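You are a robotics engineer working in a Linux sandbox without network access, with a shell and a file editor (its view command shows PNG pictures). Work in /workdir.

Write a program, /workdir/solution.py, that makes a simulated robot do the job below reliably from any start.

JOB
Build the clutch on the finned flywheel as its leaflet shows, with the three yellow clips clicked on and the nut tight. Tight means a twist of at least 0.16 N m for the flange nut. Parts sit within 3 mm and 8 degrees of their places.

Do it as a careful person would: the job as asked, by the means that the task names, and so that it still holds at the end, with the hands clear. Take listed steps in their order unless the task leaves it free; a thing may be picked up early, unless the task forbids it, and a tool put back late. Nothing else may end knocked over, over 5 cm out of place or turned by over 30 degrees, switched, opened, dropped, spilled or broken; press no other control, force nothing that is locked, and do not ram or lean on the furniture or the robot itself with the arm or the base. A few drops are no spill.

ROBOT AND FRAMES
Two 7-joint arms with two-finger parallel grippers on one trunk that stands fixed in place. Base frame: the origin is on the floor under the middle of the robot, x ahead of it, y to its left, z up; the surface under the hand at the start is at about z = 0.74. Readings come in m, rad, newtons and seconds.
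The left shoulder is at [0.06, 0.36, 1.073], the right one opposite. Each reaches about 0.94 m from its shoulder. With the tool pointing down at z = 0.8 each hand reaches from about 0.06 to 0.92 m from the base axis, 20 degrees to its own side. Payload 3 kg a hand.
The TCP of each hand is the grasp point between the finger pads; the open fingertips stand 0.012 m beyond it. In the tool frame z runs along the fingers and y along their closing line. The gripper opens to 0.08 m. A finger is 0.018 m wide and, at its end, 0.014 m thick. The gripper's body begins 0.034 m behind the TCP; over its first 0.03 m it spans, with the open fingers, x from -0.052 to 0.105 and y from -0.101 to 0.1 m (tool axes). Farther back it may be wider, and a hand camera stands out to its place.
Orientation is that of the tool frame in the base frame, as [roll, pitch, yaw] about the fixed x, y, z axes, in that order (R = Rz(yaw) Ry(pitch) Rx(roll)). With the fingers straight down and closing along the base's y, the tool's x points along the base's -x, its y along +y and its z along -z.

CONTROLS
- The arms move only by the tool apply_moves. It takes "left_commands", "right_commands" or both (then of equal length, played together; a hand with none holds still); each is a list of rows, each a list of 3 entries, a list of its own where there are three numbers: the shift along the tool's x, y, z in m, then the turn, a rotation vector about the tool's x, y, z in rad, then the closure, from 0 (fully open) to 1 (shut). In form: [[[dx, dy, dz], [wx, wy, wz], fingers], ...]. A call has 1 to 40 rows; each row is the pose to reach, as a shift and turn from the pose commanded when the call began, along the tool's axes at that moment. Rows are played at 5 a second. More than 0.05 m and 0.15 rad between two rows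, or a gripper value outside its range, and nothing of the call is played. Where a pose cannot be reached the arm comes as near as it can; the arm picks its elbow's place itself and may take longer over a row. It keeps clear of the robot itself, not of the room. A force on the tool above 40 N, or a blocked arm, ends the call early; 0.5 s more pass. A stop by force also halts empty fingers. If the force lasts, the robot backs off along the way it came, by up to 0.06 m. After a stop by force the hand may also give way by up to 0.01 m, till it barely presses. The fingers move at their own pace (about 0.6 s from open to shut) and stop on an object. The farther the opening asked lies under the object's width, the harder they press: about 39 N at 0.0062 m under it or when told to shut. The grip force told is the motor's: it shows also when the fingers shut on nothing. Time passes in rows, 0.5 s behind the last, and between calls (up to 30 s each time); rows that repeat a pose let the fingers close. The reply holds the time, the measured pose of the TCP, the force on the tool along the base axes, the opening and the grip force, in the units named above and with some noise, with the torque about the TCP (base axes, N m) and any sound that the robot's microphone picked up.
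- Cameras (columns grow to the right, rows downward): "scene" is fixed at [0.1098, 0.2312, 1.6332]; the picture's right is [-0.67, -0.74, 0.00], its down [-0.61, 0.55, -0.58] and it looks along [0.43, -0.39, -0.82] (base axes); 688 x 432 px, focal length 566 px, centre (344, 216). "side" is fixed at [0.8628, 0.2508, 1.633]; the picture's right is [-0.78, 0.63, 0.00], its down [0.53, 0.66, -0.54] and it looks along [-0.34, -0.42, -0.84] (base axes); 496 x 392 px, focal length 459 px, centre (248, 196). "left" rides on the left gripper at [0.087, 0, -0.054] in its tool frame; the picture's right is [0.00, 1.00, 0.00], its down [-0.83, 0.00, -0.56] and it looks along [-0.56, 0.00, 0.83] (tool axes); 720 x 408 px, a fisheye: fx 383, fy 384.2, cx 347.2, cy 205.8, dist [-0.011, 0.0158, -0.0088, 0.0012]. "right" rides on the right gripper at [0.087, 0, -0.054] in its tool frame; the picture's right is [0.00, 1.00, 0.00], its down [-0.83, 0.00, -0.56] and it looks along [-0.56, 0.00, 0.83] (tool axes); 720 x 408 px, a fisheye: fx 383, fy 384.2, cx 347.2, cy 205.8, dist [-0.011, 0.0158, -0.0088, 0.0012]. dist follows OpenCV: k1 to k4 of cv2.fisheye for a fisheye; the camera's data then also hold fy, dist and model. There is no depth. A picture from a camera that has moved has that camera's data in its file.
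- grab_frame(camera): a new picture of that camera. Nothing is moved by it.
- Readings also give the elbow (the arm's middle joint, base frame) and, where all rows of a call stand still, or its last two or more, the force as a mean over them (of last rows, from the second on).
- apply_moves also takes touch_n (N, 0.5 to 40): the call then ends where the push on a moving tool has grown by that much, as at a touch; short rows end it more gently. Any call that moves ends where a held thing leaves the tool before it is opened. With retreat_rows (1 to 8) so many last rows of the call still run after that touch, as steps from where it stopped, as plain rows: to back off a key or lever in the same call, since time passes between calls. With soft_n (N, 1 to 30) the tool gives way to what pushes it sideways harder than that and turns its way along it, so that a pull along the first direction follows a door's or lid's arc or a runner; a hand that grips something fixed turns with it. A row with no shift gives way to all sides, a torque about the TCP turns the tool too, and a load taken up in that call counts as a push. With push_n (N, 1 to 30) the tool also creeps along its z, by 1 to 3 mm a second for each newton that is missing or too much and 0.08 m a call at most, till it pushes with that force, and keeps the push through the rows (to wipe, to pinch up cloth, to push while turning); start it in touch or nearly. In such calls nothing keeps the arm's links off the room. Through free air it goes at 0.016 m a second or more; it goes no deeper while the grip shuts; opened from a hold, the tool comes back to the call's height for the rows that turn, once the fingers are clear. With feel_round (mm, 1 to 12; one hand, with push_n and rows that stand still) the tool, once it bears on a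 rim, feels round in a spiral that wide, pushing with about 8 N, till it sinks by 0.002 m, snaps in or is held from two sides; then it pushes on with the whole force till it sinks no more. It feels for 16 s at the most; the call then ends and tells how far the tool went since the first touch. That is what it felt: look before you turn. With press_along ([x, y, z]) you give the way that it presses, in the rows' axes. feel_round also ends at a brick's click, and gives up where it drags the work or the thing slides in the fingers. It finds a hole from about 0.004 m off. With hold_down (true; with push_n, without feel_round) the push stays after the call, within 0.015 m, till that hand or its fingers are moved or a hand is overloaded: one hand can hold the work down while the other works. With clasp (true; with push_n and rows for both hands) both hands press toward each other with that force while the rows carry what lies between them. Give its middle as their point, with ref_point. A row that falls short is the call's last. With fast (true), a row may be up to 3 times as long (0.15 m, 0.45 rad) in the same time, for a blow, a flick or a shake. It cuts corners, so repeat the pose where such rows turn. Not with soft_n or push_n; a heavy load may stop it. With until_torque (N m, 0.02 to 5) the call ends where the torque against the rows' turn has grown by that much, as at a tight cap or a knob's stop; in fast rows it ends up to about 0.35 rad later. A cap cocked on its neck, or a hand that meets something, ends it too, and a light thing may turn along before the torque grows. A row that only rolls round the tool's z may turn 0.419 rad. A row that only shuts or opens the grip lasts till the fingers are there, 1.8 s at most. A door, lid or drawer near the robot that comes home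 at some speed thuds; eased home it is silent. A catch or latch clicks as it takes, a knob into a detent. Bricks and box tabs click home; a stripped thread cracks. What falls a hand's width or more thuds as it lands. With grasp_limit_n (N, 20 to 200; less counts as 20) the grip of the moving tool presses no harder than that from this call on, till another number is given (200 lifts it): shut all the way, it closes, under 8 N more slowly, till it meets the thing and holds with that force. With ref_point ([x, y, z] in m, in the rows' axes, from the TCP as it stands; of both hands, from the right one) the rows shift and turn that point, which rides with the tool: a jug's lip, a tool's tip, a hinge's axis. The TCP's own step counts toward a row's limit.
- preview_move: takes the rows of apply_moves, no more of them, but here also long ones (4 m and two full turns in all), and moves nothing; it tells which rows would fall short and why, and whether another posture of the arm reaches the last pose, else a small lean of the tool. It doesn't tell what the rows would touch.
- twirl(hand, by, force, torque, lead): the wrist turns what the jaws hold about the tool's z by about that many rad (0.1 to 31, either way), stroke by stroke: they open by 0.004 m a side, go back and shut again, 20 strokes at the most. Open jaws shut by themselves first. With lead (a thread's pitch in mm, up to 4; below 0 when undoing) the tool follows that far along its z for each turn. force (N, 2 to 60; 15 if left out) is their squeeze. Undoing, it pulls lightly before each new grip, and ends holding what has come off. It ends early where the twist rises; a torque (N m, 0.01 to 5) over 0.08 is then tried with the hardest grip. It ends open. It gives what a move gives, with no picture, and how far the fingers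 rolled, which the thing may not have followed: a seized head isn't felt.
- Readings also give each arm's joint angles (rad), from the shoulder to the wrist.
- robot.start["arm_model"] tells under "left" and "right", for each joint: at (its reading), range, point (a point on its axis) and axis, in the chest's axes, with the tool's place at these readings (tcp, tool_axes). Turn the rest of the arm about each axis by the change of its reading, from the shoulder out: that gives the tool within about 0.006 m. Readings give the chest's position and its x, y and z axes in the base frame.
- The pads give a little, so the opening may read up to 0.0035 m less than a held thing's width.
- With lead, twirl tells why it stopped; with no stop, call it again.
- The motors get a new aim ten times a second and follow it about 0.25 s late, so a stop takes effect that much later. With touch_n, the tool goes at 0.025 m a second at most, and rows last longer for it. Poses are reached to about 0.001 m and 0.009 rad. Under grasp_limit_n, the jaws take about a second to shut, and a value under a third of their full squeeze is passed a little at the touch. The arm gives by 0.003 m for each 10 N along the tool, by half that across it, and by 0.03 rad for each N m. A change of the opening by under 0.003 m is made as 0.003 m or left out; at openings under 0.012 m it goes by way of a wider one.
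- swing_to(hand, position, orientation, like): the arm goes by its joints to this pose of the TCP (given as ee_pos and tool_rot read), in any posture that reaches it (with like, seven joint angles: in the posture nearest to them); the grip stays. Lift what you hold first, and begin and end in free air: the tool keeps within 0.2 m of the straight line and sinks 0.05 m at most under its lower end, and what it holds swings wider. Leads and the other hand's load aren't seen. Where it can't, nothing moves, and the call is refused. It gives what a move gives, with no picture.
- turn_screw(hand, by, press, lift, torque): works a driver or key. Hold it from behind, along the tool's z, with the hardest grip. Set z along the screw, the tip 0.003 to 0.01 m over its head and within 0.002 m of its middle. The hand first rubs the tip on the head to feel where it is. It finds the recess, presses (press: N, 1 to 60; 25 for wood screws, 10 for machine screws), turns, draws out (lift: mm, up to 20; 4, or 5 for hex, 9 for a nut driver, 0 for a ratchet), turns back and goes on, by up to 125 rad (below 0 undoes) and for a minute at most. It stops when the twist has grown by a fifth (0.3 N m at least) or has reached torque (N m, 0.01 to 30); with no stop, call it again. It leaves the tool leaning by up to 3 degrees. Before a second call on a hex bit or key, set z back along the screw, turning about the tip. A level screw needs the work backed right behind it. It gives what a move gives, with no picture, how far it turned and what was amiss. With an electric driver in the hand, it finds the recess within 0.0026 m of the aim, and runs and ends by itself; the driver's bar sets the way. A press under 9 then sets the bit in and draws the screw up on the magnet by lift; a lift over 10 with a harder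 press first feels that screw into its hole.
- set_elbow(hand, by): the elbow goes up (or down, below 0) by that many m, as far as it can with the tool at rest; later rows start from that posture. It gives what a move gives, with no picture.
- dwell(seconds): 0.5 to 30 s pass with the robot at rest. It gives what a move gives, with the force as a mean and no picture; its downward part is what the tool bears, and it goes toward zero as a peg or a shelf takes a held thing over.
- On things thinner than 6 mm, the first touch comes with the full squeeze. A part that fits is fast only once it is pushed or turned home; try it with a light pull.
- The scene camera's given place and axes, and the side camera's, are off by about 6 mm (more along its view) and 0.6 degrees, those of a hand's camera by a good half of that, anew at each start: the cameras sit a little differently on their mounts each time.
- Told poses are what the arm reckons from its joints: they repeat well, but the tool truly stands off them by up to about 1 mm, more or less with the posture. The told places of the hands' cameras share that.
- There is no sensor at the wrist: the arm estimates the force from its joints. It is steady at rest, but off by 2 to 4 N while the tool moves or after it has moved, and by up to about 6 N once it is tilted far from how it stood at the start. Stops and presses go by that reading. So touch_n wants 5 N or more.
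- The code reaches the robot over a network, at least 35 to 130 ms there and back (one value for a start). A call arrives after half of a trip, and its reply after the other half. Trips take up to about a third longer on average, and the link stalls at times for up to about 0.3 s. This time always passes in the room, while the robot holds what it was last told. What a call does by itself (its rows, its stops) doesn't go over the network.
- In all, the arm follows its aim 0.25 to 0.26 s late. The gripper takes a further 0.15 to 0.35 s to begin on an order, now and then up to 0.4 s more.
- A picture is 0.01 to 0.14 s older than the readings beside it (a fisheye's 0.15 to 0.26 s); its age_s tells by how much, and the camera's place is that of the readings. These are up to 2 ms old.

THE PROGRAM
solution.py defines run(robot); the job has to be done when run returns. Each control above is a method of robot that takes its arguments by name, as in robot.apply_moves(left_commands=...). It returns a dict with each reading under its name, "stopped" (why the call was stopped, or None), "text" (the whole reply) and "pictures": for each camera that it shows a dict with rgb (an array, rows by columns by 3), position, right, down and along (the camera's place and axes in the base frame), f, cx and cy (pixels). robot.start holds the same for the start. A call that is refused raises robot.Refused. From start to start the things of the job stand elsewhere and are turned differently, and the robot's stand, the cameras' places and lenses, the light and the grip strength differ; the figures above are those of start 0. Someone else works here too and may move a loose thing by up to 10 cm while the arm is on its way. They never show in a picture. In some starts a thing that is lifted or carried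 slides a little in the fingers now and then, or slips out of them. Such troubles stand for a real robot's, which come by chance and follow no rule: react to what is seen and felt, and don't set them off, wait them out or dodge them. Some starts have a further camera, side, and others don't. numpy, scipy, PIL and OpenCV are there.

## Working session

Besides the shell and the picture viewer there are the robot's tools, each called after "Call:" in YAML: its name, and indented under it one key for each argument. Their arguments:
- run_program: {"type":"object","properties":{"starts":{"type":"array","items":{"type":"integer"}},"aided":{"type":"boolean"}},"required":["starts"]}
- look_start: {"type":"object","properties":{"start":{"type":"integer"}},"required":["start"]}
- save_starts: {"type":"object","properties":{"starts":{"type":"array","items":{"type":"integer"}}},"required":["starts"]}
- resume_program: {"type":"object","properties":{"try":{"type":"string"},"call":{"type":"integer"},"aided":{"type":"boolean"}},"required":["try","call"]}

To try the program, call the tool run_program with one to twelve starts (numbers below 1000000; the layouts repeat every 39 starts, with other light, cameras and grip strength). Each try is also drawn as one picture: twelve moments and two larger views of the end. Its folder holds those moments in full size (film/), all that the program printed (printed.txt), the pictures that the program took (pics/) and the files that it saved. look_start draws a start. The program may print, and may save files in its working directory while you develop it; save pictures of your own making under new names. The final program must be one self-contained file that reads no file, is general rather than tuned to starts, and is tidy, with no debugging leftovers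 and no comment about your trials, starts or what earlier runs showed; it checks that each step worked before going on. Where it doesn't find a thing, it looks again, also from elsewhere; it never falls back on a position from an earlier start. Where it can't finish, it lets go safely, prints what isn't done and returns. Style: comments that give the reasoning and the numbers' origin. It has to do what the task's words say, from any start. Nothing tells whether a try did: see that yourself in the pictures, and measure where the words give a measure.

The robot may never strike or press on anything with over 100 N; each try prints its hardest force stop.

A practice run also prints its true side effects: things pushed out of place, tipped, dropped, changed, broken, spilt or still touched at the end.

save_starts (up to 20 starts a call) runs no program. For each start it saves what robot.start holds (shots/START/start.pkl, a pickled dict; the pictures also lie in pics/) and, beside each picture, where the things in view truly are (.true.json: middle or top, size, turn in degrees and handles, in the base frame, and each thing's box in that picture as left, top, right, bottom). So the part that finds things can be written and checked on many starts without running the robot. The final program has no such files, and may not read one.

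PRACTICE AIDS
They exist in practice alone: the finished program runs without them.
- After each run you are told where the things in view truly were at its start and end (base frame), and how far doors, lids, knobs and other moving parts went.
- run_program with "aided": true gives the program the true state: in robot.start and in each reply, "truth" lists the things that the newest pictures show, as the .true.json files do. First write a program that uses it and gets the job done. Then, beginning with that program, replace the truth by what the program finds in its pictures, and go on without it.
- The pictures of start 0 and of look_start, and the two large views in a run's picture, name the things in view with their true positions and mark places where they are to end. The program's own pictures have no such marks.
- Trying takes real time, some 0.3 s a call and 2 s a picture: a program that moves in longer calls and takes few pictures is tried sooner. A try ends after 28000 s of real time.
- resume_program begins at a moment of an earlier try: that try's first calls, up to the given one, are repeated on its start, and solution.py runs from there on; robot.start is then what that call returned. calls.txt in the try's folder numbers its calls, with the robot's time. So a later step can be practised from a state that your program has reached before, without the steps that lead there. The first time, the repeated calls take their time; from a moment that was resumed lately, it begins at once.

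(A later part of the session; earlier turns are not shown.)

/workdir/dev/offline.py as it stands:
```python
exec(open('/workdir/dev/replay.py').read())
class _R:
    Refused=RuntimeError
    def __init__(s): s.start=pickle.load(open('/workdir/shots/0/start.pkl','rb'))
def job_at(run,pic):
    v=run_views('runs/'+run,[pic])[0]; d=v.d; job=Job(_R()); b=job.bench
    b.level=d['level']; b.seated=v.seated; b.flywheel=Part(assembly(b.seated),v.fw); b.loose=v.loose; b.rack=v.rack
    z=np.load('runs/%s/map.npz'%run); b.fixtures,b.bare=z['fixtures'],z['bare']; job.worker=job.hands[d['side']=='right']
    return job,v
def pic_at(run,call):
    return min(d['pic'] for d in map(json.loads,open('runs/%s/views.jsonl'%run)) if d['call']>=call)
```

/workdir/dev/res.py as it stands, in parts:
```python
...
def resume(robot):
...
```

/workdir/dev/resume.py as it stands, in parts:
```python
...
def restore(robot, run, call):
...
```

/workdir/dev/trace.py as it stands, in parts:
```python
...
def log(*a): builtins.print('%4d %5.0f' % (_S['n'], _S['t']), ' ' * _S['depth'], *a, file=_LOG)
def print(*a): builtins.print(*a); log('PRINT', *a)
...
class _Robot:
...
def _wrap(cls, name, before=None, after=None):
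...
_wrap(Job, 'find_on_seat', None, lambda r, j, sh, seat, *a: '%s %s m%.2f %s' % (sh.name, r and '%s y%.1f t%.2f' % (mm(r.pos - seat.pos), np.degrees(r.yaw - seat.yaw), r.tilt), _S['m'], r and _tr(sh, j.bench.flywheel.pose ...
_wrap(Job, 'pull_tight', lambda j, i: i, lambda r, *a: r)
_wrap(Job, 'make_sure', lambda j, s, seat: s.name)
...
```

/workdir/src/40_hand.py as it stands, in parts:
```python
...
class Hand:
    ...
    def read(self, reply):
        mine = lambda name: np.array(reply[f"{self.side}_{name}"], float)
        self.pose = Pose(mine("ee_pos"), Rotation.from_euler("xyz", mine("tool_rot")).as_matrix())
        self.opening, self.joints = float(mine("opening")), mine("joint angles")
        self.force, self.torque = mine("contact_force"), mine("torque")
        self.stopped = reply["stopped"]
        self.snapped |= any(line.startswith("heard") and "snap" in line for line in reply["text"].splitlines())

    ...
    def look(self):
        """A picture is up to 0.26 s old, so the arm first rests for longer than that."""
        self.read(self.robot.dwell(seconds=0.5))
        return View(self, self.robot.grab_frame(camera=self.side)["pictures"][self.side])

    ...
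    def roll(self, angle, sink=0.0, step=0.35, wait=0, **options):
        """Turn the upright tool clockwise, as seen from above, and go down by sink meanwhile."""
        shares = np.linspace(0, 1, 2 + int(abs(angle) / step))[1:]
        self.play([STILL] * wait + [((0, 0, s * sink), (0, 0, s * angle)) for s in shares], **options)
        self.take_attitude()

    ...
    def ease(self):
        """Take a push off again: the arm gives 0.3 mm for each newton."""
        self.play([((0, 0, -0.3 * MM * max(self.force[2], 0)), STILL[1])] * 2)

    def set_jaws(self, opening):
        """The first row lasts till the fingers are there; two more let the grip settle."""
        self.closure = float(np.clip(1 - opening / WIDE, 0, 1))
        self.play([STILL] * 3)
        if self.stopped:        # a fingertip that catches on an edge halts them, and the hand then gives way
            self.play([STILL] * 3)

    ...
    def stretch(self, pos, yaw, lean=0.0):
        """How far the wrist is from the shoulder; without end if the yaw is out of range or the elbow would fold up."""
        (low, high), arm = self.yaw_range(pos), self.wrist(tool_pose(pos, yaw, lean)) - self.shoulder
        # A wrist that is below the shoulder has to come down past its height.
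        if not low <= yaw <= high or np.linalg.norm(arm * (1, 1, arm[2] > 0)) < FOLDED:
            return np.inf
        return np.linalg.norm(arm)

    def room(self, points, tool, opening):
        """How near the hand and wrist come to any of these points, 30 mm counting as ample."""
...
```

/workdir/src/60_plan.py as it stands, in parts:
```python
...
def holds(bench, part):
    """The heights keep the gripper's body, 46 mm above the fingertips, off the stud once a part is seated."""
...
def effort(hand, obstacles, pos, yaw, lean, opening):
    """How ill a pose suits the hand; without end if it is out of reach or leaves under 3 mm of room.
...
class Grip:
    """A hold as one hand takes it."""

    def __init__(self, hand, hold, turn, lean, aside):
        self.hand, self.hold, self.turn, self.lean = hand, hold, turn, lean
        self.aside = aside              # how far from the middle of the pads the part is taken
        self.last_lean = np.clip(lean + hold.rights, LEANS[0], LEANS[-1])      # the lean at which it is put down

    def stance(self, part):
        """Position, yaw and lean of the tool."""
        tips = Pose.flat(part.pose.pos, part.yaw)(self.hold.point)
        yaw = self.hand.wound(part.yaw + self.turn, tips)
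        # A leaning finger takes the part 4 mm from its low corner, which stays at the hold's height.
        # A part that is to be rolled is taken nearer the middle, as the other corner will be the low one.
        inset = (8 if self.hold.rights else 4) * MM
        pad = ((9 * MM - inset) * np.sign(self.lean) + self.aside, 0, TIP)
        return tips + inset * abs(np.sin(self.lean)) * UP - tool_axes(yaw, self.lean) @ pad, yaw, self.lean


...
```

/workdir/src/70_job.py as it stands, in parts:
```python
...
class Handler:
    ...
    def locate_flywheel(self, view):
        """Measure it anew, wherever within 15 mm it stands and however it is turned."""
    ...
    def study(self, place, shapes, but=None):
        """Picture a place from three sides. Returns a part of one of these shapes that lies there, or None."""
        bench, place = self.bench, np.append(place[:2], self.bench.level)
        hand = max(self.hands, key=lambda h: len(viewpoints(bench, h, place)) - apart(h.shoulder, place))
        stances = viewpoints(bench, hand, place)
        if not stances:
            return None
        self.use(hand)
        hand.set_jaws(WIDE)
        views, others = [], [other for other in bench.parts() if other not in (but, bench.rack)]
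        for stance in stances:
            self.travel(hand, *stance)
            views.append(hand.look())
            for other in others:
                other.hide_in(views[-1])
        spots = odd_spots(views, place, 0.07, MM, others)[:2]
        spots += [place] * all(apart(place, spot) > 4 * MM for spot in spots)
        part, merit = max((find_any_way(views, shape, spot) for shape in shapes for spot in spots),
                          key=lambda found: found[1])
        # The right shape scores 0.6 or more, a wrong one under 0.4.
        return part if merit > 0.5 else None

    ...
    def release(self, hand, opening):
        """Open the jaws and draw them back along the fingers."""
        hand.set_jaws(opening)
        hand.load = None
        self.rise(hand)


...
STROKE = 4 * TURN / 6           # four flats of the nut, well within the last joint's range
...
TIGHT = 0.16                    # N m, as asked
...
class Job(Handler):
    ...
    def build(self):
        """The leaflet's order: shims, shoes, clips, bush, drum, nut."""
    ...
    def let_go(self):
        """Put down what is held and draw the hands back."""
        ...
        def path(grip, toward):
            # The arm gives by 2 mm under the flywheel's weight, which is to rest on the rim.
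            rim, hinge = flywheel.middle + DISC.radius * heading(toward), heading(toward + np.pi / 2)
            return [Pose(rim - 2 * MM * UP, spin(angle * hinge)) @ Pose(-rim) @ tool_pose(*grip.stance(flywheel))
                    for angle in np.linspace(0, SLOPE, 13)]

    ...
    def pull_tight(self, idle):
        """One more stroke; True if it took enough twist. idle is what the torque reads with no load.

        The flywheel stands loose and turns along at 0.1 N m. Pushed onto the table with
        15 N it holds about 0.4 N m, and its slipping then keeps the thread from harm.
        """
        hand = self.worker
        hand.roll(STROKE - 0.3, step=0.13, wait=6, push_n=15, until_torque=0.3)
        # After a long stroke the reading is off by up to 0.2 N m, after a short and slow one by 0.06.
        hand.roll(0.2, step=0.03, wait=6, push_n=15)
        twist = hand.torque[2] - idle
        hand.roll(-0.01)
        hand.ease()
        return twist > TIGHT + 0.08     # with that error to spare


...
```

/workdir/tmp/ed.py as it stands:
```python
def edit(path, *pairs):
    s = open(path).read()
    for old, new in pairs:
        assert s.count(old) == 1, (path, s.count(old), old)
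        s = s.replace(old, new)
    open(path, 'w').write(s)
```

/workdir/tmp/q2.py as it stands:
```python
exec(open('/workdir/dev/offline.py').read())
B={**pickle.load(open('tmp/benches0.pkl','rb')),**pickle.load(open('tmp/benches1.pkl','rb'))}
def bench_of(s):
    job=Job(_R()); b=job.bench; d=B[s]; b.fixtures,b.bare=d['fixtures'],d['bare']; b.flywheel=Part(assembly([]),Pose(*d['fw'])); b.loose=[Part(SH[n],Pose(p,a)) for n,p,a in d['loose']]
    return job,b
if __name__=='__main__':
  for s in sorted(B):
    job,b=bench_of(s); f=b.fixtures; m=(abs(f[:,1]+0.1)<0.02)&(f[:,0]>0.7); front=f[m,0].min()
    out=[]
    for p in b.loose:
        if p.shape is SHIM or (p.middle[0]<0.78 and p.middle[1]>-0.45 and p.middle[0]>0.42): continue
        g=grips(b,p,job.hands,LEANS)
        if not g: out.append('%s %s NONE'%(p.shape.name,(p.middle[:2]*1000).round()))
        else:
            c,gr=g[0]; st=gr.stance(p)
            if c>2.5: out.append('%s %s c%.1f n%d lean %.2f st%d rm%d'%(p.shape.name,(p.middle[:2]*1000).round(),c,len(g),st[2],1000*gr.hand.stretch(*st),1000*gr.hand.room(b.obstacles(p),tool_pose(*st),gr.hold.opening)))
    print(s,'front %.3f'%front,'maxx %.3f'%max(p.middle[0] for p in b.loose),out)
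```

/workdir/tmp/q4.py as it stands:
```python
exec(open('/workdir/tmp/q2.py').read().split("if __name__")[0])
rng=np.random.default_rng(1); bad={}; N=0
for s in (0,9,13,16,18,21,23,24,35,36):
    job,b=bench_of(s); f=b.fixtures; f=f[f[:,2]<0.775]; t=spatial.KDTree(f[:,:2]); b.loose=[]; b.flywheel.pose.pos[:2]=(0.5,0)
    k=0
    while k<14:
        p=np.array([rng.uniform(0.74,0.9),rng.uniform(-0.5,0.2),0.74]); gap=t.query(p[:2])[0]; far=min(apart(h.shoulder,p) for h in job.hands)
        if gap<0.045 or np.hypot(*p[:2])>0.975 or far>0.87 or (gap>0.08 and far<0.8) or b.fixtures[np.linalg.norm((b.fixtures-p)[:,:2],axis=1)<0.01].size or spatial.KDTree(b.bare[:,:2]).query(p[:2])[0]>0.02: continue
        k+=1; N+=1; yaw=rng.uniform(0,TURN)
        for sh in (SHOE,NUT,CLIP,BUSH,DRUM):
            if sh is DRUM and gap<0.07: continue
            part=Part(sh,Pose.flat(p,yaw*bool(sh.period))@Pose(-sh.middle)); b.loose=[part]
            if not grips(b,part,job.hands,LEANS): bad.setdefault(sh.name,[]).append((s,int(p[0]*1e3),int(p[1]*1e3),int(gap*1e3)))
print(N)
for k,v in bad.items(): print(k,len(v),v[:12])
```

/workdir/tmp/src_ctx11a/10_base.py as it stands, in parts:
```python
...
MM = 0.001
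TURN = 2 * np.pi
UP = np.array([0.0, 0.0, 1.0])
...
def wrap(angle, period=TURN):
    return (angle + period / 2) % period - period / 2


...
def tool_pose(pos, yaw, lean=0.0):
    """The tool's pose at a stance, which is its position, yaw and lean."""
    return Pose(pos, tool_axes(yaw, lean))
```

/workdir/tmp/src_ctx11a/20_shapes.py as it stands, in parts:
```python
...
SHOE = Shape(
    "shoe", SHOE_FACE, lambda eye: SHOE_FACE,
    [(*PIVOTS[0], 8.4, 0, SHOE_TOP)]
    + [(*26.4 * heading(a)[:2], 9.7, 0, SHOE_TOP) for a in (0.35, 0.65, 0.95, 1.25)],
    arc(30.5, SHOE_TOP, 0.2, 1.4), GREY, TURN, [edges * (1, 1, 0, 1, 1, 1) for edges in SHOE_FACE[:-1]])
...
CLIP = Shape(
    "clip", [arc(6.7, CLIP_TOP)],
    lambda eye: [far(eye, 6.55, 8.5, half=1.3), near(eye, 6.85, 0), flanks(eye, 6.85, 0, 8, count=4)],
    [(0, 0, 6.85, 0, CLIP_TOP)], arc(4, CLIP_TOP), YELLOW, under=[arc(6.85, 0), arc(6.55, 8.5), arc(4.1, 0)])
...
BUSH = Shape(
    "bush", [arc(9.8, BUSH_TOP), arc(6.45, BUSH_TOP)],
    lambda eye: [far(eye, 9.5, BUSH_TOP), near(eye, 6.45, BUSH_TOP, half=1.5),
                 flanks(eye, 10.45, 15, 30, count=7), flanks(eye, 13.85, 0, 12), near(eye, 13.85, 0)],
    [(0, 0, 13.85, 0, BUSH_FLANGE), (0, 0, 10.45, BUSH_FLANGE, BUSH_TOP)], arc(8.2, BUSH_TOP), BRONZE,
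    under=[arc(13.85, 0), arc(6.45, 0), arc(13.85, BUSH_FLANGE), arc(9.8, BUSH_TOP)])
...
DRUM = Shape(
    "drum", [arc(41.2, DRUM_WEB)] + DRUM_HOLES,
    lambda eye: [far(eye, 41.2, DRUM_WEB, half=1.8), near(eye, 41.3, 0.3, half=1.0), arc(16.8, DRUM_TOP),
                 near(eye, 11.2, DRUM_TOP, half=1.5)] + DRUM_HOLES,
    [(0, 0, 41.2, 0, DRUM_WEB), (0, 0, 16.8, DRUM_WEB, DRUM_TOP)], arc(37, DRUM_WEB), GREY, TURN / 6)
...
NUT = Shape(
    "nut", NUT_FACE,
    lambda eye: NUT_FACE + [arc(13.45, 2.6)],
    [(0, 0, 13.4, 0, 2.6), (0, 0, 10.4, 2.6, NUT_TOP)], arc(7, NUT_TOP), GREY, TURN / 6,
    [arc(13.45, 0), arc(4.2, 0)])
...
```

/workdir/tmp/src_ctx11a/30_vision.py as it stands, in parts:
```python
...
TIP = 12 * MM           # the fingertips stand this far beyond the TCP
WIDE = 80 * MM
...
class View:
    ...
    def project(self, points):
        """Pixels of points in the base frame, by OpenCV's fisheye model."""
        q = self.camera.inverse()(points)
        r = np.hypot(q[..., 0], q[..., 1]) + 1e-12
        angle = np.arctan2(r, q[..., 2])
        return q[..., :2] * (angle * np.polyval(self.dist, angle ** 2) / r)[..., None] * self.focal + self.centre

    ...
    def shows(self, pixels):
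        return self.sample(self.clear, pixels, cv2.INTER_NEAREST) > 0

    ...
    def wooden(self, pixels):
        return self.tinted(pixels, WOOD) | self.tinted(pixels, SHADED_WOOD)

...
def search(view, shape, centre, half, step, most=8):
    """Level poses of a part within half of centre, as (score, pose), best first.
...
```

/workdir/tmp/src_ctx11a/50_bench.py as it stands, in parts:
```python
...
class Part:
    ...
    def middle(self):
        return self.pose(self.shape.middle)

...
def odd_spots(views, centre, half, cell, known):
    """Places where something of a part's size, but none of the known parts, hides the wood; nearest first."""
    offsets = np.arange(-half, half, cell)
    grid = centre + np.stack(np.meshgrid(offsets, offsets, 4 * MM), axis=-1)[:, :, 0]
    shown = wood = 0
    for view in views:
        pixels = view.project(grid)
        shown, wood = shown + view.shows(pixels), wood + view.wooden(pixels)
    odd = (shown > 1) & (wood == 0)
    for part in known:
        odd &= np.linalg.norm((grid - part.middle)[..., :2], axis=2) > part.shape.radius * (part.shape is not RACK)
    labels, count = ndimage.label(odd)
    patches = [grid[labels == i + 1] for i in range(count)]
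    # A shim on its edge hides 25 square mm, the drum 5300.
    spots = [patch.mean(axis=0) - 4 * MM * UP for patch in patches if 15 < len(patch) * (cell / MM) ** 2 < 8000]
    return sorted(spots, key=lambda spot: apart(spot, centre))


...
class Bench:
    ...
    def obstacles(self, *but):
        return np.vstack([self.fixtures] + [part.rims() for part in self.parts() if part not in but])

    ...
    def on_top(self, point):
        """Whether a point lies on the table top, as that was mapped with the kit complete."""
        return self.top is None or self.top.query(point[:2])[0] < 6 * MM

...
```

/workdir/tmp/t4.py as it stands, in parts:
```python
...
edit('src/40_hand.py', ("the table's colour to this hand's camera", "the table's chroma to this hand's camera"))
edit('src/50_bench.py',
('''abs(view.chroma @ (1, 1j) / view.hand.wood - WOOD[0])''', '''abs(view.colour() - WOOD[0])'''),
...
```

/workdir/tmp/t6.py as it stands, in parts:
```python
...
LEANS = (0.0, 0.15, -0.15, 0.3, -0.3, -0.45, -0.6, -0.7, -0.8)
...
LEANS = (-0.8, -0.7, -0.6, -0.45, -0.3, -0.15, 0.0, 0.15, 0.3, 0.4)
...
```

```bash
cd /workdir && grep -n "hold.opening\|Grip(\|\.aside" src/*.py dev/trace.py
```

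```text
src/60_plan.py:130:        self.aside = aside              # how far from the middle of the pads the part is taken
src/60_plan.py:140:        pad = ((9 * MM - inset) * np.sign(self.lean) + self.aside, 0, TIP)
src/60_plan.py:150:    tries = [Grip(hand, hold, turn, lean, aside) for hand in hands for hold in holds(bench, part)
src/60_plan.py:157:        cost = grip.hold.cost + 2 * failed + 2.5 * bool(grip.aside)
src/60_plan.py:160:        rated.append((cost + effort(grip.hand, obstacles, pos, yaw, lean, grip.hold.opening), grip))
src/70_job.py:270:        hand.set_jaws(hold.opening)
src/70_job.py:326:        obstacles, opening, hang = self.bench.obstacles(part), load.grip.hold.opening, load.hang(lean)
src/70_job.py:555:        self.release(hand, grip.hold.opening)
src/70_job.py:744:        grip = Grip(hand, Hold((0, 0, 3), [], 44, 19), hand.mid_yaw(nut.middle) - STROKE / 2, 0.0, 0.0)
src/70_job.py:746:        hand.set_jaws(grip.hold.opening)
src/70_job.py:751:            return self.release(hand, grip.hold.opening)
```

```bash
cd /workdir && cat > tmp/t7.py <<'E'
import sys; sys.path.insert(0,'tmp')
from ed import edit
edit('src/60_plan.py',('''    """A hold as one hand takes it."""

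    def __init__(self, hand, hold, turn, lean, aside):
        self.hand, self.hold, self.turn, self.lean = hand, hold, turn, lean
        self.aside = aside              # how far from the middle of the pads the part is taken
''','''    """A hold as one hand takes it.

    aside is how far from the middle of the pads the part is taken. With a sweep of 1 or -1 the jaws go
    down wide open, with one finger beside the part; as they close, that finger pushes it to their middle.
    """

    def __init__(self, hand, hold, turn, lean, aside=0.0, sweep=0):
        self.hand, self.hold, self.turn, self.lean, self.aside, self.sweep = hand, hold, turn, lean, aside, sweep
        self.opening = WIDE if sweep else hold.opening
'''),
('''+ self.aside, 0, TIP)''','''+ self.aside, self.sweep * (WIDE - self.hold.opening) / 2, TIP)'''),
('''    tries = [Grip(hand, hold, turn, lean, aside) for hand in hands for hold in holds(bench, part)
             for turn in hold.turns for lean in leans for aside in (asides[:1] if lean else asides)]
    rated = []
    for grip in tries:
        pos, yaw, lean = grip.stance(part)
''','''
    def rate(grip):
        pos, yaw, lean = grip.stance(part)
'''),
('''        rated.append((cost + effort(grip.hand, obstacles, pos, yaw, lean, grip.hold.opening), grip))
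    return sorted((pair for pair in rated if pair[0] < np.inf), key=lambda pair: pair[0])
''','''        return cost + effort(grip.hand, obstacles, pos, yaw, lean, grip.opening), grip

    def possible(sweeps):
        tries = [Grip(hand, hold, turn, lean, aside, sweep) for hand in hands for hold in holds(bench, part)
                 for turn in hold.turns for lean in leans for aside in (asides[:1] if lean else asides)
                 for sweep in sweeps]
        return sorted((pair for pair in map(rate, tries) if pair[0] < np.inf), key=lambda pair: pair[0])

    # Sweeping keeps the gripper's broad body some 25 mm farther off a wall. It is the last resort to fetch a part.
    may_sweep = len(leans) > 1 and part.shape in (SHOE, CLIP, BUSH, NUT) and not part.fallen
    return possible((0,)) or possible((1, -1) if may_sweep else ())
'''))
edit('src/70_job.py',('''        hand.set_jaws(hold.opening)
''','''        hand.set_jaws(grip.opening)
'''),('''- STROKE / 2, 0.0, 0.0)''','''- STROKE / 2, 0.0)'''),('''        hand.set_jaws(grip.hold.opening)
''','''        hand.set_jaws(grip.opening)
'''),('''            return self.release(hand, grip.hold.opening)''','''            return self.release(hand, grip.opening)'''),
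('''        self.release(hand, grip.hold.opening)
''','''        self.release(hand, grip.opening)
'''))
E
python3 tmp/t7.py; (time python3 tmp/q4.py) 2>&1 & python3 tmp/q2.py | grep -v "\[\]"; wait
```

```text
13 front 0.880 maxx 0.844 ['shoe [817.  29.] c4.3 n6 lean -0.45 st678 rm5']
18 front 0.920 maxx 0.865 ['shoe [860.  86.] c3.9 n13 lean -0.60 st686 rm26', 'shoe [ 865. -163.] c2.8 n30 lean -0.60 st678 rm30']
21 front 0.830 maxx 0.896 ['nut [ 896. -376.] c5.5 n5 lean -0.70 st667 rm3']
23 front 0.860 maxx 0.845 ['shoe [845.  92.] c3.8 n10 lean 0.30 st695 rm25']
24 front 0.925 maxx 0.873 ['bush [ 873. -119.] c3.4 n14 lean -0.45 st695 rm25']
27 front 0.910 maxx 0.865 ['bush [ 865. -141.] c2.8 n22 lean -0.45 st681 rm18']
28 front 0.870 maxx 0.823 ['nut [823. -44.] c3.7 n21 lean -0.45 st674 rm8']
35 front 0.970 maxx 0.890 ['nut [ 890. -113.] c6.6 n4 lean -0.60 st699 rm3']
36 front 0.925 maxx 0.878 ['clip [ 878. -267.] c3.8 n5 lean -0.45 st676 rm7']
140
shoe 5 [(0, 896, 173, 83), (0, 872, -384, 45), (21, 841, 186, 61), (21, 882, 184, 54), (35, 888, 101, 108)]
drum 1 [(0, 896, 173, 83)]
nut 1 [(21, 882, 184, 54)]
clip 1 [(21, 882, 184, 54)]
bush 1 [(21, 882, 184, 54)]

real	1m15.382s
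user	1m11.058s
sys	0m1.916s
```

```bash
cd /workdir && cat > tmp/n5.py <<'E'
exec(open('/workdir/tmp/q2.py').read().split("if __name__")[0])
job,b=bench_of(21); part=[p for p in b.loose if p.shape is NUT][0]; b.loose=[part]; h=job.hands[1]
for k in range(2):
  if k: b.fixtures=np.load('runs/048_start138/map.npz')['fixtures']
  ob=b.obstacles(part)
  hold=holds(b,part)[1]
  for sw in (1,-1):
   for turn in np.arange(48)*TURN/48:
    row=[]; ok=False
    for lean in LEANS:
        g=Grip(h,hold,turn,lean,0,sw); pos,yaw,_=g.stance(part); st,rm=min(h.stretch(pos,yaw,lean),9),h.room(ob,tool_pose(pos,yaw,lean),g.opening)
        row.append('%4.0f/%2.0f'%(st*1000,rm*1000)); ok|=st<0.72 and rm>0.001
    if ok: print(k,sw,'%5.2f'%yaw,*row)
E
python3 tmp/n5.py
```

```text
0 -1  0.78  873/-58  855/-40  837/-23  810/ 0  784/ 0  759/ 0  739/ 0  722/ 0  704/ 3  693/ 8
0 -1  0.91  855/-42  839/-26  823/-11  799/ 0  776/ 0  754/ 0  737/ 0  722/ 0  707/ 8  698/ 0
0 -1  1.04  836/-26  822/-12  808/ 0  787/ 0  768/ 0  749/ 0  736/ 2  723/ 7  711/16  704/ 0
0 -1  1.17  816/-9  804/ 0  792/ 0  775/ 0  759/ 0  745/ 0  734/11  725/14  716/ 9  712/ 0
0 -1  3.14  661/ 3  664/ 3  670/ 3  685/ 3  706/ 0  731/ 0  756/ 0  784/ 0  818/ 0  842/ 0
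0 -1  3.27  664/ 5  668/ 3  674/ 3  689/ 1  709/ 0  735/ 0  759/ 0  786/ 0  820/ 0  844/ 0
0 -1  3.40  668/ 6  672/ 6  679/ 3  694/ 2  714/ 0  738/ 0  762/ 0  788/ 0  821/ 0  844/ 0
1 -1  0.78  873/-62  855/-44  837/-27  810/ 0  784/ 0  759/ 0  739/ 0  722/ 0  704/ 3  693/ 8
1 -1  0.91  855/-47  839/-31  823/-15  799/ 0  776/ 0  754/ 0  737/ 0  722/ 0  707/ 8  698/ 0
1 -1  1.04  836/-30  822/-16  808/-3  787/ 0  768/ 0  749/ 0  736/ 2  723/ 7  711/16  704/ 0
1 -1  1.17  816/-14  804/-2  792/ 0  775/ 0  759/ 0  745/ 0  734/11  725/14  716/ 9  712/ 0
1 -1  3.14  661/ 3  664/ 3  670/ 3  685/ 0  706/ 0  731/ 0  756/ 0  784/ 0  818/ 0  842/ 0
1 -1  3.27  664/ 4  668/ 3  674/ 3  689/ 1  709/ 0  735/ 0  759/ 0  786/ 0  820/ 0  844/ 0
1 -1  3.40  668/ 6  672/ 6  679/ 3  694/ 2  714/ 0  738/ 0  762/ 0  788/ 0  821/ 0  844/ 0
```

```bash
cd /workdir && python3 - <<'E'
import glob,re
for f in sorted(glob.glob('runs/04[0-8]_*/log.txt')):
    L=open(f).read().splitlines(); out=[]
    for i,l in enumerate(L):
        m=re.search(r'pull_tight (-?[\d.]+)',l)
        if m:
            h=[re.search(r'nut \[.*\s(-?[\d.]+)\s*\] y',x) for x in L[i-4:i]]; h=[x[1] for x in h if x]
            tz=[float(re.search(r'Tz (\S+)',x)[1]) for x in L[i+1:i+3]]; row=re.search(r'row (\d+)',L[i+1])
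            out.append('h%s r%s tw%.2f %s'%(h[-1] if h else '?',row and row[1],tz[1]-float(m[1]),L[i+5].split()[-1][0]))
    if out: print(f[5:17],' | '.join(out))
E
```

```text
040_start100 h2.1 rNone tw0.15 F | h1.2 rNone tw-0.02 F | h0.5 r12 tw0.37 T
040_start101 h1.8 r15 tw-0.01 F | h1.6 rNone tw-0.10 F | h0.7 r35 tw0.22 F | h0.2 r8 tw0.36 T
040_start93/ h2.3 rNone tw-0.02 F | h1.4 rNone tw0.04 F | h0.7 r12 tw0.27 T
040_start95/ h2.2 rNone tw0.14 F | h1.3 rNone tw-0.04 F | h0.5 r13 tw0.44 T
041_start103 h2.3 rNone tw-0.09 F | h1.4 rNone tw0.02 F | h0.6 r12 tw0.25 T
041_start104 h2. rNone tw0.15 F | h1.1 rNone tw0.01 F | h0.3 r12 tw0.39 T
041_start88/ h2.1 rNone tw-0.15 F | h1.2 rNone tw0.04 F | h0.3 r12 tw0.27 T
041_start98/ h1.9 rNone tw0.02 F | h1.2 rNone tw0.16 F | h? r10 tw0.34 T
044_start106 h2.2 rNone tw0.15 F | h1.2 r23 tw0.13 F | h0.7 r25 tw0.46 T
044_start108 h2.2 rNone tw0.08 F | h1.3 rNone tw-0.01 F | h0.6 r14 tw0.29 T
044_start109 h1.9 rNone tw-0.03 F | h0.9 rNone tw0.00 F | h0. r10 tw0.34 T
044_start110 h2.1 rNone tw0.04 F | h1.4 rNone tw-0.03 F | h0.5 r14 tw0.18 F | h0.4 r8 tw0.30 T
044_start111 h2. rNone tw0.09 F | h1.2 rNone tw0.08 F | h0.2 r12 tw0.27 T
044_start112 h2.2 rNone tw0.04 F | h1.4 rNone tw0.03 F | h0.5 r13 tw0.31 T
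045_start114 h2.3 rNone tw-0.14 F | h1.4 rNone tw-0.06 F | h0.6 r18 tw0.27 T
045_start117 h2.1 rNone tw0.10 F | h1.4 rNone tw0.08 F | h0.4 r11 tw0.44 T
045_start118 h2.1 rNone tw0.05 F | h1.3 rNone tw0.12 F | h0.5 r13 tw0.27 T
045_start119 h2.3 rNone tw0.07 F | h1.5 rNone tw-0.02 F | h0.5 r10 tw0.16 F | h0.6 r9 tw0.47 T
045_start120 h2.3 rNone tw0.10 F | h1.4 rNone tw-0.04 F | h0.5 r13 tw0.32 T
045_start121 h2. rNone tw-0.07 F | h1. rNone tw0.06 F | h0.1 r11 tw0.35 T
045_start122 h2.4 rNone tw0.02 F | h1.5 rNone tw0.14 F | h0.6 r12 tw0.49 T
045_start123 h2.3 r32 tw0.24 F | h1.6 rNone tw-0.04 F | h0.7 r15 tw0.51 T
045_start124 h2.4 rNone tw0.15 F | h1.3 rNone tw0.05 F | h0.5 r14 tw0.38 T
048_start115 h2.3 rNone tw-0.15 F | h1.4 rNone tw0.04 F | h0.6 r12 tw0.24 T
048_start116 h1.6 r15 tw0.06 F | h1.4 r35 tw0.32 T
048_start130 h2.1 rNone tw0.02 F | h1.2 rNone tw0.09 F | h0.3 r11 tw0.35 T
048_start133 h2.3 r11 tw0.29 T
048_start136 h1.7 rNone tw-0.02 F | h1. rNone tw-0.10 F | h0.2 r11 tw0.28 T
048_start141 h2.4 rNone tw0.07 F | h1.3 r13 tw0.11 F | h1.1 rNone tw0.10 F | h0.3 r9 tw0.42 T
048_start144 h2.3 rNone tw0.05 F | h1.4 rNone tw0.09 F | h0.6 r12 tw0.32 T
048_start146 h2.2 rNone tw-0.02 F | h1.3 rNone tw-0.14 F | h0.5 r14 tw0.30 T
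```

```bash
cd /workdir && cat > tmp/t8.py <<'E'
import sys; sys.path.insert(0,'tmp')
from ed import edit
edit('src/70_job.py',('''        The flywheel stands loose and turns along at 0.1 N m. Pushed onto the table with
        15 N it holds about 0.4 N m, and its slipping then keeps the thread from harm.
        """
        hand = self.worker
        hand.roll(STROKE - 0.3, step=0.13, wait=6, push_n=15, until_torque=0.3)
        # After a long stroke the reading is off by up to 0.2 N m, after a short and slow one by 0.06.
        hand.roll(0.2, step=0.03, wait=6, push_n=15)
        twist = hand.torque[2] - idle
        hand.roll(-0.01)
        hand.ease()
        return twist > TIGHT + 0.08     # with that error to spare
''','''        The flywheel stands loose and turns along at 0.1 N m. Pushed onto the table with 20 N it holds
        about 0.4 N m, and its slipping then keeps the thread from harm. The torque's reading is off by up to
        0.3 N m, so it counts only if the pictures show that the flywheel did slip in a last, slow turn.
        """
        hand, flywheel = self.worker, self.bench.flywheel
        hand.roll(STROKE - 0.3, step=0.13, wait=6, push_n=20, until_torque=0.3)
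        self.locate_flywheel(hand.look())
        before = flywheel.yaw
        hand.roll(0.25, step=0.03, wait=6, push_n=20)
        twist = hand.torque[2] - idle
        hand.roll(-0.01)
        hand.ease()
        self.locate_flywheel(hand.look())
        # It is the drum's holes that show the turn.
        return twist > TIGHT and wrap(before - flywheel.yaw, DRUM.period) > 0.15
'''),
('''        return part if merit > 0.5 else None''','''        return part if merit > 0.5 and bench.on_top(part.middle) else None'''))
edit('src/50_bench.py',('''    """Places where something of a part's size, but none of the known parts, hides the wood; nearest first."""
    offsets = np.arange(-half, half, cell)
    grid = centre + np.stack(np.meshgrid(offsets, offsets, 4 * MM), axis=-1)[:, :, 0]
    shown = wood = 0
    for view in views:
        pixels = view.project(grid)
        shown, wood = shown + view.shows(pixels), wood + view.wooden(pixels)
    odd = (shown > 1) & (wood == 0)
''','''    """Places where something of a part's size, but none of the known parts, hides the wood; nearest first.

    A bright part mirrors the wood in its lower faces. So several heights are tried, and one picture in four may differ.
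    """
    offsets = np.arange(-half, half, cell)
    grid, odd = centre + np.stack(np.meshgrid(offsets, offsets, 0), axis=-1)[:, :, 0], False
    for height in (4, 11, 18):
        shown = wood = 0
        for view in views:
            pixels = view.project(grid + height * MM * UP)
            shown, wood = shown + view.shows(pixels), wood + view.wooden(pixels)
        odd |= (shown > 1) & (wood <= shown / 4)
'''),('''[patch.mean(axis=0) - 4 * MM * UP for patch''','''[patch.mean(axis=0) for patch'''))
edit('dev/trace.py',("_wrap(Job, 'pull_tight', lambda j, i: i, lambda r, *a: r)","_wrap(Job, 'pull_tight', lambda j, i: i, lambda r, *a: r)"))
E
python3 tmp/t8.py; awk 'length>120' src/*.py
cat > tmp/r1.py <<'E'

exec(open('/workdir/dev/resume.py').read())
def run(robot):
    R=_Robot(robot); job=restore(R,RUN,CALL); b=job.bench
    try:
        for h in job.hands: h.last=None
        job.last_held=job.worker.pos
        job.let_go(); job.build(); print('built')
    except Exception: log(traceback.format_exc()); builtins.print(traceback.format_exc()[-600:])
E
echo "RUN,CALL='048_start126',585" > tmp/rc.py; dev/build.sh dev/trace.py tmp/pat.py tmp/rc.py tmp/r1.py; grep -n "^ *58[0-9] " runs/048_start126/log.txt | cut -c1-150 | tail -8
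```

```text
844: 586   728  . r [687.8 -64.9  95. ] o8.0 F [-1.9, 0.5, -0.4] Tz 0.14 e-332  
845: 587   729  . r [687.2 -64.5 114.8] o8.0 F [-1.1, 1.4, -1.2] Tz 0.09 e-333  
846: 587   729  prepare 
847: 587   729   survey {}
848: 587   729    route -> (1, True)
849: 588   734    . r [ 379.7 -359.9  310.1] o8.0 F [0.6, 1.0, -0.2] Tz 0.02 e-358 swing 
850: 589   735    . l [380.1 360.1 310. ] o79.9 F [-0.1, -0.4, 0.0] Tz -0.06 e362  
851: 589   735    route -> (1, True)
```

Call:
resume_program:
  try: "048_start126"
  call: 585

```text
start 126: the program ran to its end; ended at 1554 s after 580 calls; force stops 0; side effects: none; picture: runs/049_start126/film.png
truly, at the start (base frame, m): finned flywheel middle [0.784, -0.006, 0.776], turned 155.0 degrees; copper shim middle [0.645, 0.086, 0.756], turned -90.0 degrees; clutch shoe middle [0.501, -0.026, 0.746], turned -177.0 degrees; copper shim middle [0.645, 0.04, 0.756], turned -90.0 degrees; clutch shoe middle [0.714, 0.198, 0.746], turned 178.0 degrees; copper shim middle [0.645, -0.006, 0.756], turned -90.0 degrees; clutch shoe middle [0.575, 0.118, 0.746], turned -118.0 degrees; bronze bush middle [0.751, -0.313, 0.756], turned -3.0 degrees; clutch drum middle [0.6, -0.371, 0.76], turned -106.0 degrees; pivot clip middle [0.81, -0.298, 0.744], turned 117.0 degrees; pivot clip middle [0.63, -0.157, 0.744], turned 58.0 degrees; pivot clip middle [0.514, -0.25, 0.744], turned -86.0 degrees; flange nut middle [0.629, -0.104, 0.747], turned 101.0 degrees; valve cap middle [0.645, 0.281, 0.751], turned -90.0 degrees; valve cap middle [0.645, 0.353, 0.751], turned -90.0 degrees; inlet strainer middle [0.73, 0.32, 0.766], turned -90.0 degrees
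truly, at the end (base frame, m): finned flywheel middle [0.736, -0.055, 0.776], turned 139.0 degrees; copper shim middle [0.72, -0.073, 0.761], turned -42.0 degrees; clutch shoe middle [0.717, -0.042, 0.768], turned 107.0 degrees; copper shim middle [0.728, -0.031, 0.761], turned -161.0 degrees; clutch shoe middle [0.756, -0.045, 0.768], turned -10.0 degrees; copper shim middle [0.761, -0.06, 0.761], turned 83.0 degrees; clutch shoe middle [0.735, -0.077, 0.768], turned -130.0 degrees; bronze bush middle [0.736, -0.055, 0.786], turned -132.0 degrees; clutch drum middle [0.736, -0.055, 0.782], turned 132.0 degrees; pivot clip middle [0.728, -0.03, 0.778], turned 42.0 degrees; pivot clip middle [0.761, -0.06, 0.778], turned 149.0 degrees; pivot clip middle [0.72, -0.074, 0.778], turned -37.0 degrees; flange nut middle [0.736, -0.055, 0.809], turned 55.0 degrees; clutch leaflet middle [0.974, -0.12, 0.873], turned -90.0 degrees; valve cap middle [0.645, 0.281, 0.751], turned -90.0 degrees; inlet strainer middle [0.73, 0.32, 0.766], turned -90.0 degrees
Setback 1: a nut was not to be seen on the table.
Setback 2: the nut is not where it was.
built
```

```bash
cd /workdir && grep "study\|any_way\|find_fallen\|PRINT\|survey ->\|take \|put_down\|locate ->\|pull_tight\|push_n\|find_on_seat" runs/049_start126/log.txt | sed 's/  */ /g' | cut -c1-190 | head -110
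```

```text
 43 774 survey -> fw [723. -57.6 0.2] y74.0 t0.00; 
 110 844 survey -> fw [722. -57.7 0.2] y14.0 t0.00; 
 110 844 find_fallen spots [[647.0, -109.0], [282.0, -87.0], [644.0, 281.0], [734.0, 325.0], [644.0, 353.0], [819.0, 330.0], [641.0, 416.0], [714.0, 426.0], [287.0, 410.0]]
 110 844 study ['nut'] [287.1 409.6]
 121 869 any_way nut [287.1 409.6] [279.2 409.4 10. ] y-107.8 t1.88 merit 0.31 m0.31
 121 869 study -> None
 121 869 study ['nut'] [643.9 353.1]
 131 884 any_way nut [644.5 353.2] [640. 358.4 12.3] y-78.9 t0.45 merit 0.00 m0.28
 131 884 any_way nut [644.4 415.2] [639.4 409.9 8.8] y-14.1 t1.49 merit 0.00 m0.42
 131 884 study -> None
 131 884 study ['nut'] [640.6 416.2]
 141 905 any_way nut [644.8 424.9] [643.7 432.5 12.2] y-125.8 t0.50 merit 0.00 m0.32
 141 905 any_way nut [644.8 357.7] [644.5 361. 12. ] y-114.3 t0.62 merit 0.00 m0.35
 141 905 any_way nut [640.6 416.2] [636.5 413.3 10.3] y159.7 t1.31 merit 0.00 m0.34
 141 905 study -> None
 141 905 study ['nut'] [644.1 281.3]
 151 925 any_way nut [644.7 281.2] [641.6 287.4 12.1] y-110.5 t0.46 merit 0.00 m0.31
 151 925 any_way nut [643.9 343.4] [640.6 341.9 10. ] y-170.1 t1.18 merit 0.00 m0.38
 151 925 study -> None
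 151 925 study ['nut'] [714.5 425.5]
 163 949 any_way nut [730.1 415.1] [728.2 415.3 18.5] y-7.7 t3.02 merit 0.00 m0.51
 163 949 any_way nut [711.4 485. ] [706.3 488.9 12.2] y-150.0 t1.91 merit 0.00 m0.40
 163 949 any_way nut [714.5 425.5] [713.5 427.3 10.6] y-138.0 t1.75 merit 0.47 m0.47
 163 949 study -> None
 163 949 study ['nut'] [733.5 325.2]
 175 978 any_way nut [730.3 321.2] [727.5 319.8 8.6] y-33.2 t0.58 merit 0.00 m0.51
 175 978 any_way nut [795.9 319.7] [789.1 326.7 12.3] y-99.9 t1.46 merit 0.00 m0.41
 175 978 any_way nut [733.5 325.2] [725.5 322.2 12.1] y-99.0 t1.66 merit 0.00 m0.50
 175 978 study -> None
 180 993 locate -> True drum [723.3 -57.7 22.4] y-15.0 t0.00 m0.90 
 180 993 locate -> True flywheel [722.9 -57.8 0.5] y13.4 t0.00 m0.79 
 191 1009 find_on_seat -> nut None m0.29 None
 194 1012 find_on_seat -> nut None m0.30 None
 200 1026 take flywheel [722.9 -57.6 0.9] y13.3 t0.00 right yaw 1.80 lean 0.00 feel 0
 216 1053 PRINT Setback 1: a nut was not to be seen on the table.
 256 1094 survey -> fw [719.2 -56.2 1.2] y22.0 t0.00; 
 323 1166 survey -> fw [720.1 -57.7 1.2] y14.0 t0.00; 
 323 1166 find_fallen spots [[648.0, -110.0], [282.0, -83.0], [645.0, 281.0], [735.0, 325.0], [644.0, 353.0], [640.0, 416.0], [1044.0, 359.0], [1049.0, 362.0], [288.0, 409.0]]
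 323 1166 study ['nut'] [ 647.7 -110. ]
 333 1185 any_way nut [ 647. -107.9] [ 652.4 -115.5 14.1] y25.0 t1.91 merit 0.62 m0.62
 333 1185 study -> nut [ 652.4 -115.5 14.1] y25.0 t1.91 ax [-0.62 0.71 -0.33] 
 337 1192 locate -> True drum [722.5 -57.8 23.2] y-14.3 t0.00 m0.94 
 337 1192 locate -> True flywheel [722.3 -57.9 1.1] y14.1 t0.00 m0.79 
 337 1192 take nut [ 652.4 -115.5 14.1] y25.0 t1.91 right yaw 0.71 lean 0.30 feel 0
 348 1207 put_down nut
 355 1216 locate -> False nut [ 540. -130. 1.2] y10.5 t0.00 m0.34 
 355 1216 study ['nut'] [ 540. -130.]
 365 1229 any_way nut [ 541.2 -124.4] [ 541.1 -124.2 13.5] y-1.4 t1.92 merit 0.68 m0.68
 365 1229 any_way nut [ 536.4 -114.2] [ 540.7 -123.6 13.4] y7.4 t1.85 merit 0.56 m0.56
 365 1229 any_way nut [ 540. -130.] [ 540.1 -122.9 12.6] y66.1 t1.15 merit 0.42 m0.42
 365 1229 study -> nut [ 541.1 -124.2 13.5] y-1.4 t1.92 ax [-0.5 0.79 -0.34] 
 365 1229 take nut [ 541.1 -124.2 13.5] y-1.4 t1.92 right yaw 2.14 lean -0.80 feel 0
 377 1251 put_down nut
 385 1266 locate -> True nut [ 536.6 -131.2 1.1] y27.1 t0.00 m0.98 
 385 1266 take nut [ 536.6 -131.2 1.1] y27.1 t0.00 right yaw -0.05 lean 0.00 feel 0
 390 1271 PRINT Setback 2: the nut is not where it was.
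 431 1314 survey -> fw [722.1 -57.3 1.2] y14.0 t0.00; nut [ 564. -221.]
 431 1314 find_fallen spots [[282.0, -85.0], [646.0, 282.0], [738.0, 329.0], [645.0, 355.0], [710.0, 405.0], [718.0, 406.0], [638.0, 412.0], [720.0, 413.0]]
 435 1324 locate -> True drum [722.5 -57.9 23.2] y-14.2 t0.00 m0.95 
 435 1324 locate -> True flywheel [722.3 -57.9 1.1] y14.1 t0.00 m0.80 
 438 1329 locate -> True nut [ 564.1 -220.7 1.2] y24.4 t0.00 m0.93 
 438 1329 take nut [ 564.1 -220.7 1.2] y24.4 t0.00 right yaw -0.10 lean 0.00 feel 0
 473 1375 find_on_seat -> nut [0.3 0.1 6.8] y25.6 t0.00 m0.91 
 481 1388 find_on_seat -> nut [0.1 0. 5.6] y-94.0 t0.00 m0.88 
 488 1400 find_on_seat -> nut [ 0.1 -0.1 4.8] y-93.5 t0.00 m0.85 
 495 1411 find_on_seat -> nut [ 0.1 -0.1 4. ] y-93.3 t0.00 m0.85 
 502 1422 find_on_seat -> nut [ 0.1 -0. 3.2] y-91.7 t0.01 m0.89 
 509 1433 find_on_seat -> nut [0.1 0. 2.4] y-91.4 t0.00 m0.91 
 511 1436 pull_tight 0.165
 512 1443 . r [723.7 -58.4 79.5] o18.5 F [-7.2, -1.7, 19.1] Tz 0.21 e-165 {'push_n': 20, 'until_torque': 0.3} 
 514 1444 locate -> True drum [724.2 -58.5 23. ] y-17.7 t0.00 m0.77 
 514 1444 locate -> True flywheel [724. -58.7 1.1] y70.7 t0.00 m0.92 
 515 1449 . r [724. -58.2 79.4] o18.5 F [-2.9, -0.9, 18.4] Tz 0.19 e-162 {'push_n': 20} 
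 519 1452 locate -> True drum [724.5 -58.3 23. ] y-17.7 t0.00 m0.82 
 519 1452 locate -> True flywheel [724.3 -58.5 1.1] y70.8 t0.00 m0.94 
 519 1452 pull_tight -> False
 523 1459 find_on_seat -> nut [-0.3 -0.1 1.6] y-150.7 t0.00 m0.82 
 525 1462 pull_tight 0.16
 526 1474 . r [726. -58.1 78.7] o18.5 F [-4.4, 0.2, 18.3] Tz 0.04 e-177 {'push_n': 20, 'until_torque': 0.3} 
 528 1475 locate -> True drum [726.4 -57.3 23. ] y-5.3 t0.00 m0.83 
 528 1475 locate -> True flywheel [726.3 -57.7 1. ] y82.9 t0.00 m0.79 
 529 1480 . r [726.3 -58. 78.6] o18.5 F [-5.0, -2.1, 21.8] Tz 0.14 e-173 {'push_n': 20} 
 533 1483 locate -> True drum [726.7 -57.2 23. ] y-5.3 t0.00 m0.81 
 533 1483 locate -> True flywheel [726.6 -57.7 0.9] y82.7 t0.00 m0.78 
 533 1483 pull_tight -> False
 537 1490 find_on_seat -> nut [-0. -0.2 0.1] y-153.8 t0.01 m0.91 
 539 1492 pull_tight 0.14500000000000002
 540 1500 . r [728.4 -58.6 78.1] o18.5 F [-1.5, -0.4, 20.5] Tz 0.14 e-189 {'push_n': 20, 'until_torque': 0.3} 
 542 1501 locate -> True drum [726.3 -58. 23.1] y16.1 t0.00 m0.80 
 542 1501 locate -> True flywheel [727.1 -58.3 1. ] y125.4 t0.00 m0.57 
 543 1506 . r [728.3 -58.8 78. ] o18.5 F [-1.2, -2.0, 21.2] Tz 0.15 e-184 {'push_n': 20} 
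 547 1509 locate -> True drum [726.3 -57.9 23. ] y16.0 t0.00 m0.78 
 547 1509 locate -> True flywheel [727.1 -58.2 0.9] y145.7 t0.00 m0.66 
 547 1509 pull_tight -> False
 551 1516 find_on_seat -> nut [ 0.1 -0.3 -0.4] y146.8 t0.01 m0.80 
 554 1519 pull_tight 0.13
 555 1522 . r [728.5 -58.2 78. ] o18.5 F [-1.1, -1.2, -0.5] Tz 0.1 e-272 {'push_n': 20, 'until_torque': 0.3} ['stopped in row 11 (right hand): the torque grew by the amount asked; the comman
 557 1523 locate -> True drum [728.4 -59. 23.1] y-23.5 t0.00 m0.71 
 557 1523 locate -> True flywheel [728.3 -59.2 1.1] y64.9 t0.00 m0.66 
 558 1528 . r [731.9 -56. 77.8] o18.5 F [0.0, -0.9, 20.1] Tz 0.72 e-265 {'push_n': 20} 
 562 1530 locate -> True drum [731.4 -56.9 23.1] y-30.3 t0.00 m0.66 
 562 1530 locate -> True flywheel [731.3 -57.2 1.1] y58.1 t0.00 m0.69 
 562 1530 pull_tight -> False
 566 1535 find_on_seat -> nut [ 0.9 0.1 -0.5] y-164.8 t0.01 m0.88 
 569 1539 pull_tight 0.13
 570 1541 . r [734.4 -56.5 77.8] o18.5 F [-0.5, -1.2, -0.1] Tz 0.24 e-265 {'push_n': 20, 'until_torque': 0.3} ['stopped in row 9 (right hand): the torque grew by the amount asked; the comman
 572 1542 locate -> True drum [733.9 -57.2 23.1] y23.6 t0.00 m0.67 
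 572 1542 locate -> True flywheel [733.9 -57.4 1.1] y51.9 t0.00 m0.62 
 573 1547 . r [736.9 -53.9 78. ] o18.5 F [-1.3, -2.1, 20.5] Tz 0.63 e-258 {'push_n': 20} 
 577 1550 locate -> True drum [735.7 -54.7 23.2] y12.0 t0.00 m0.65 
```

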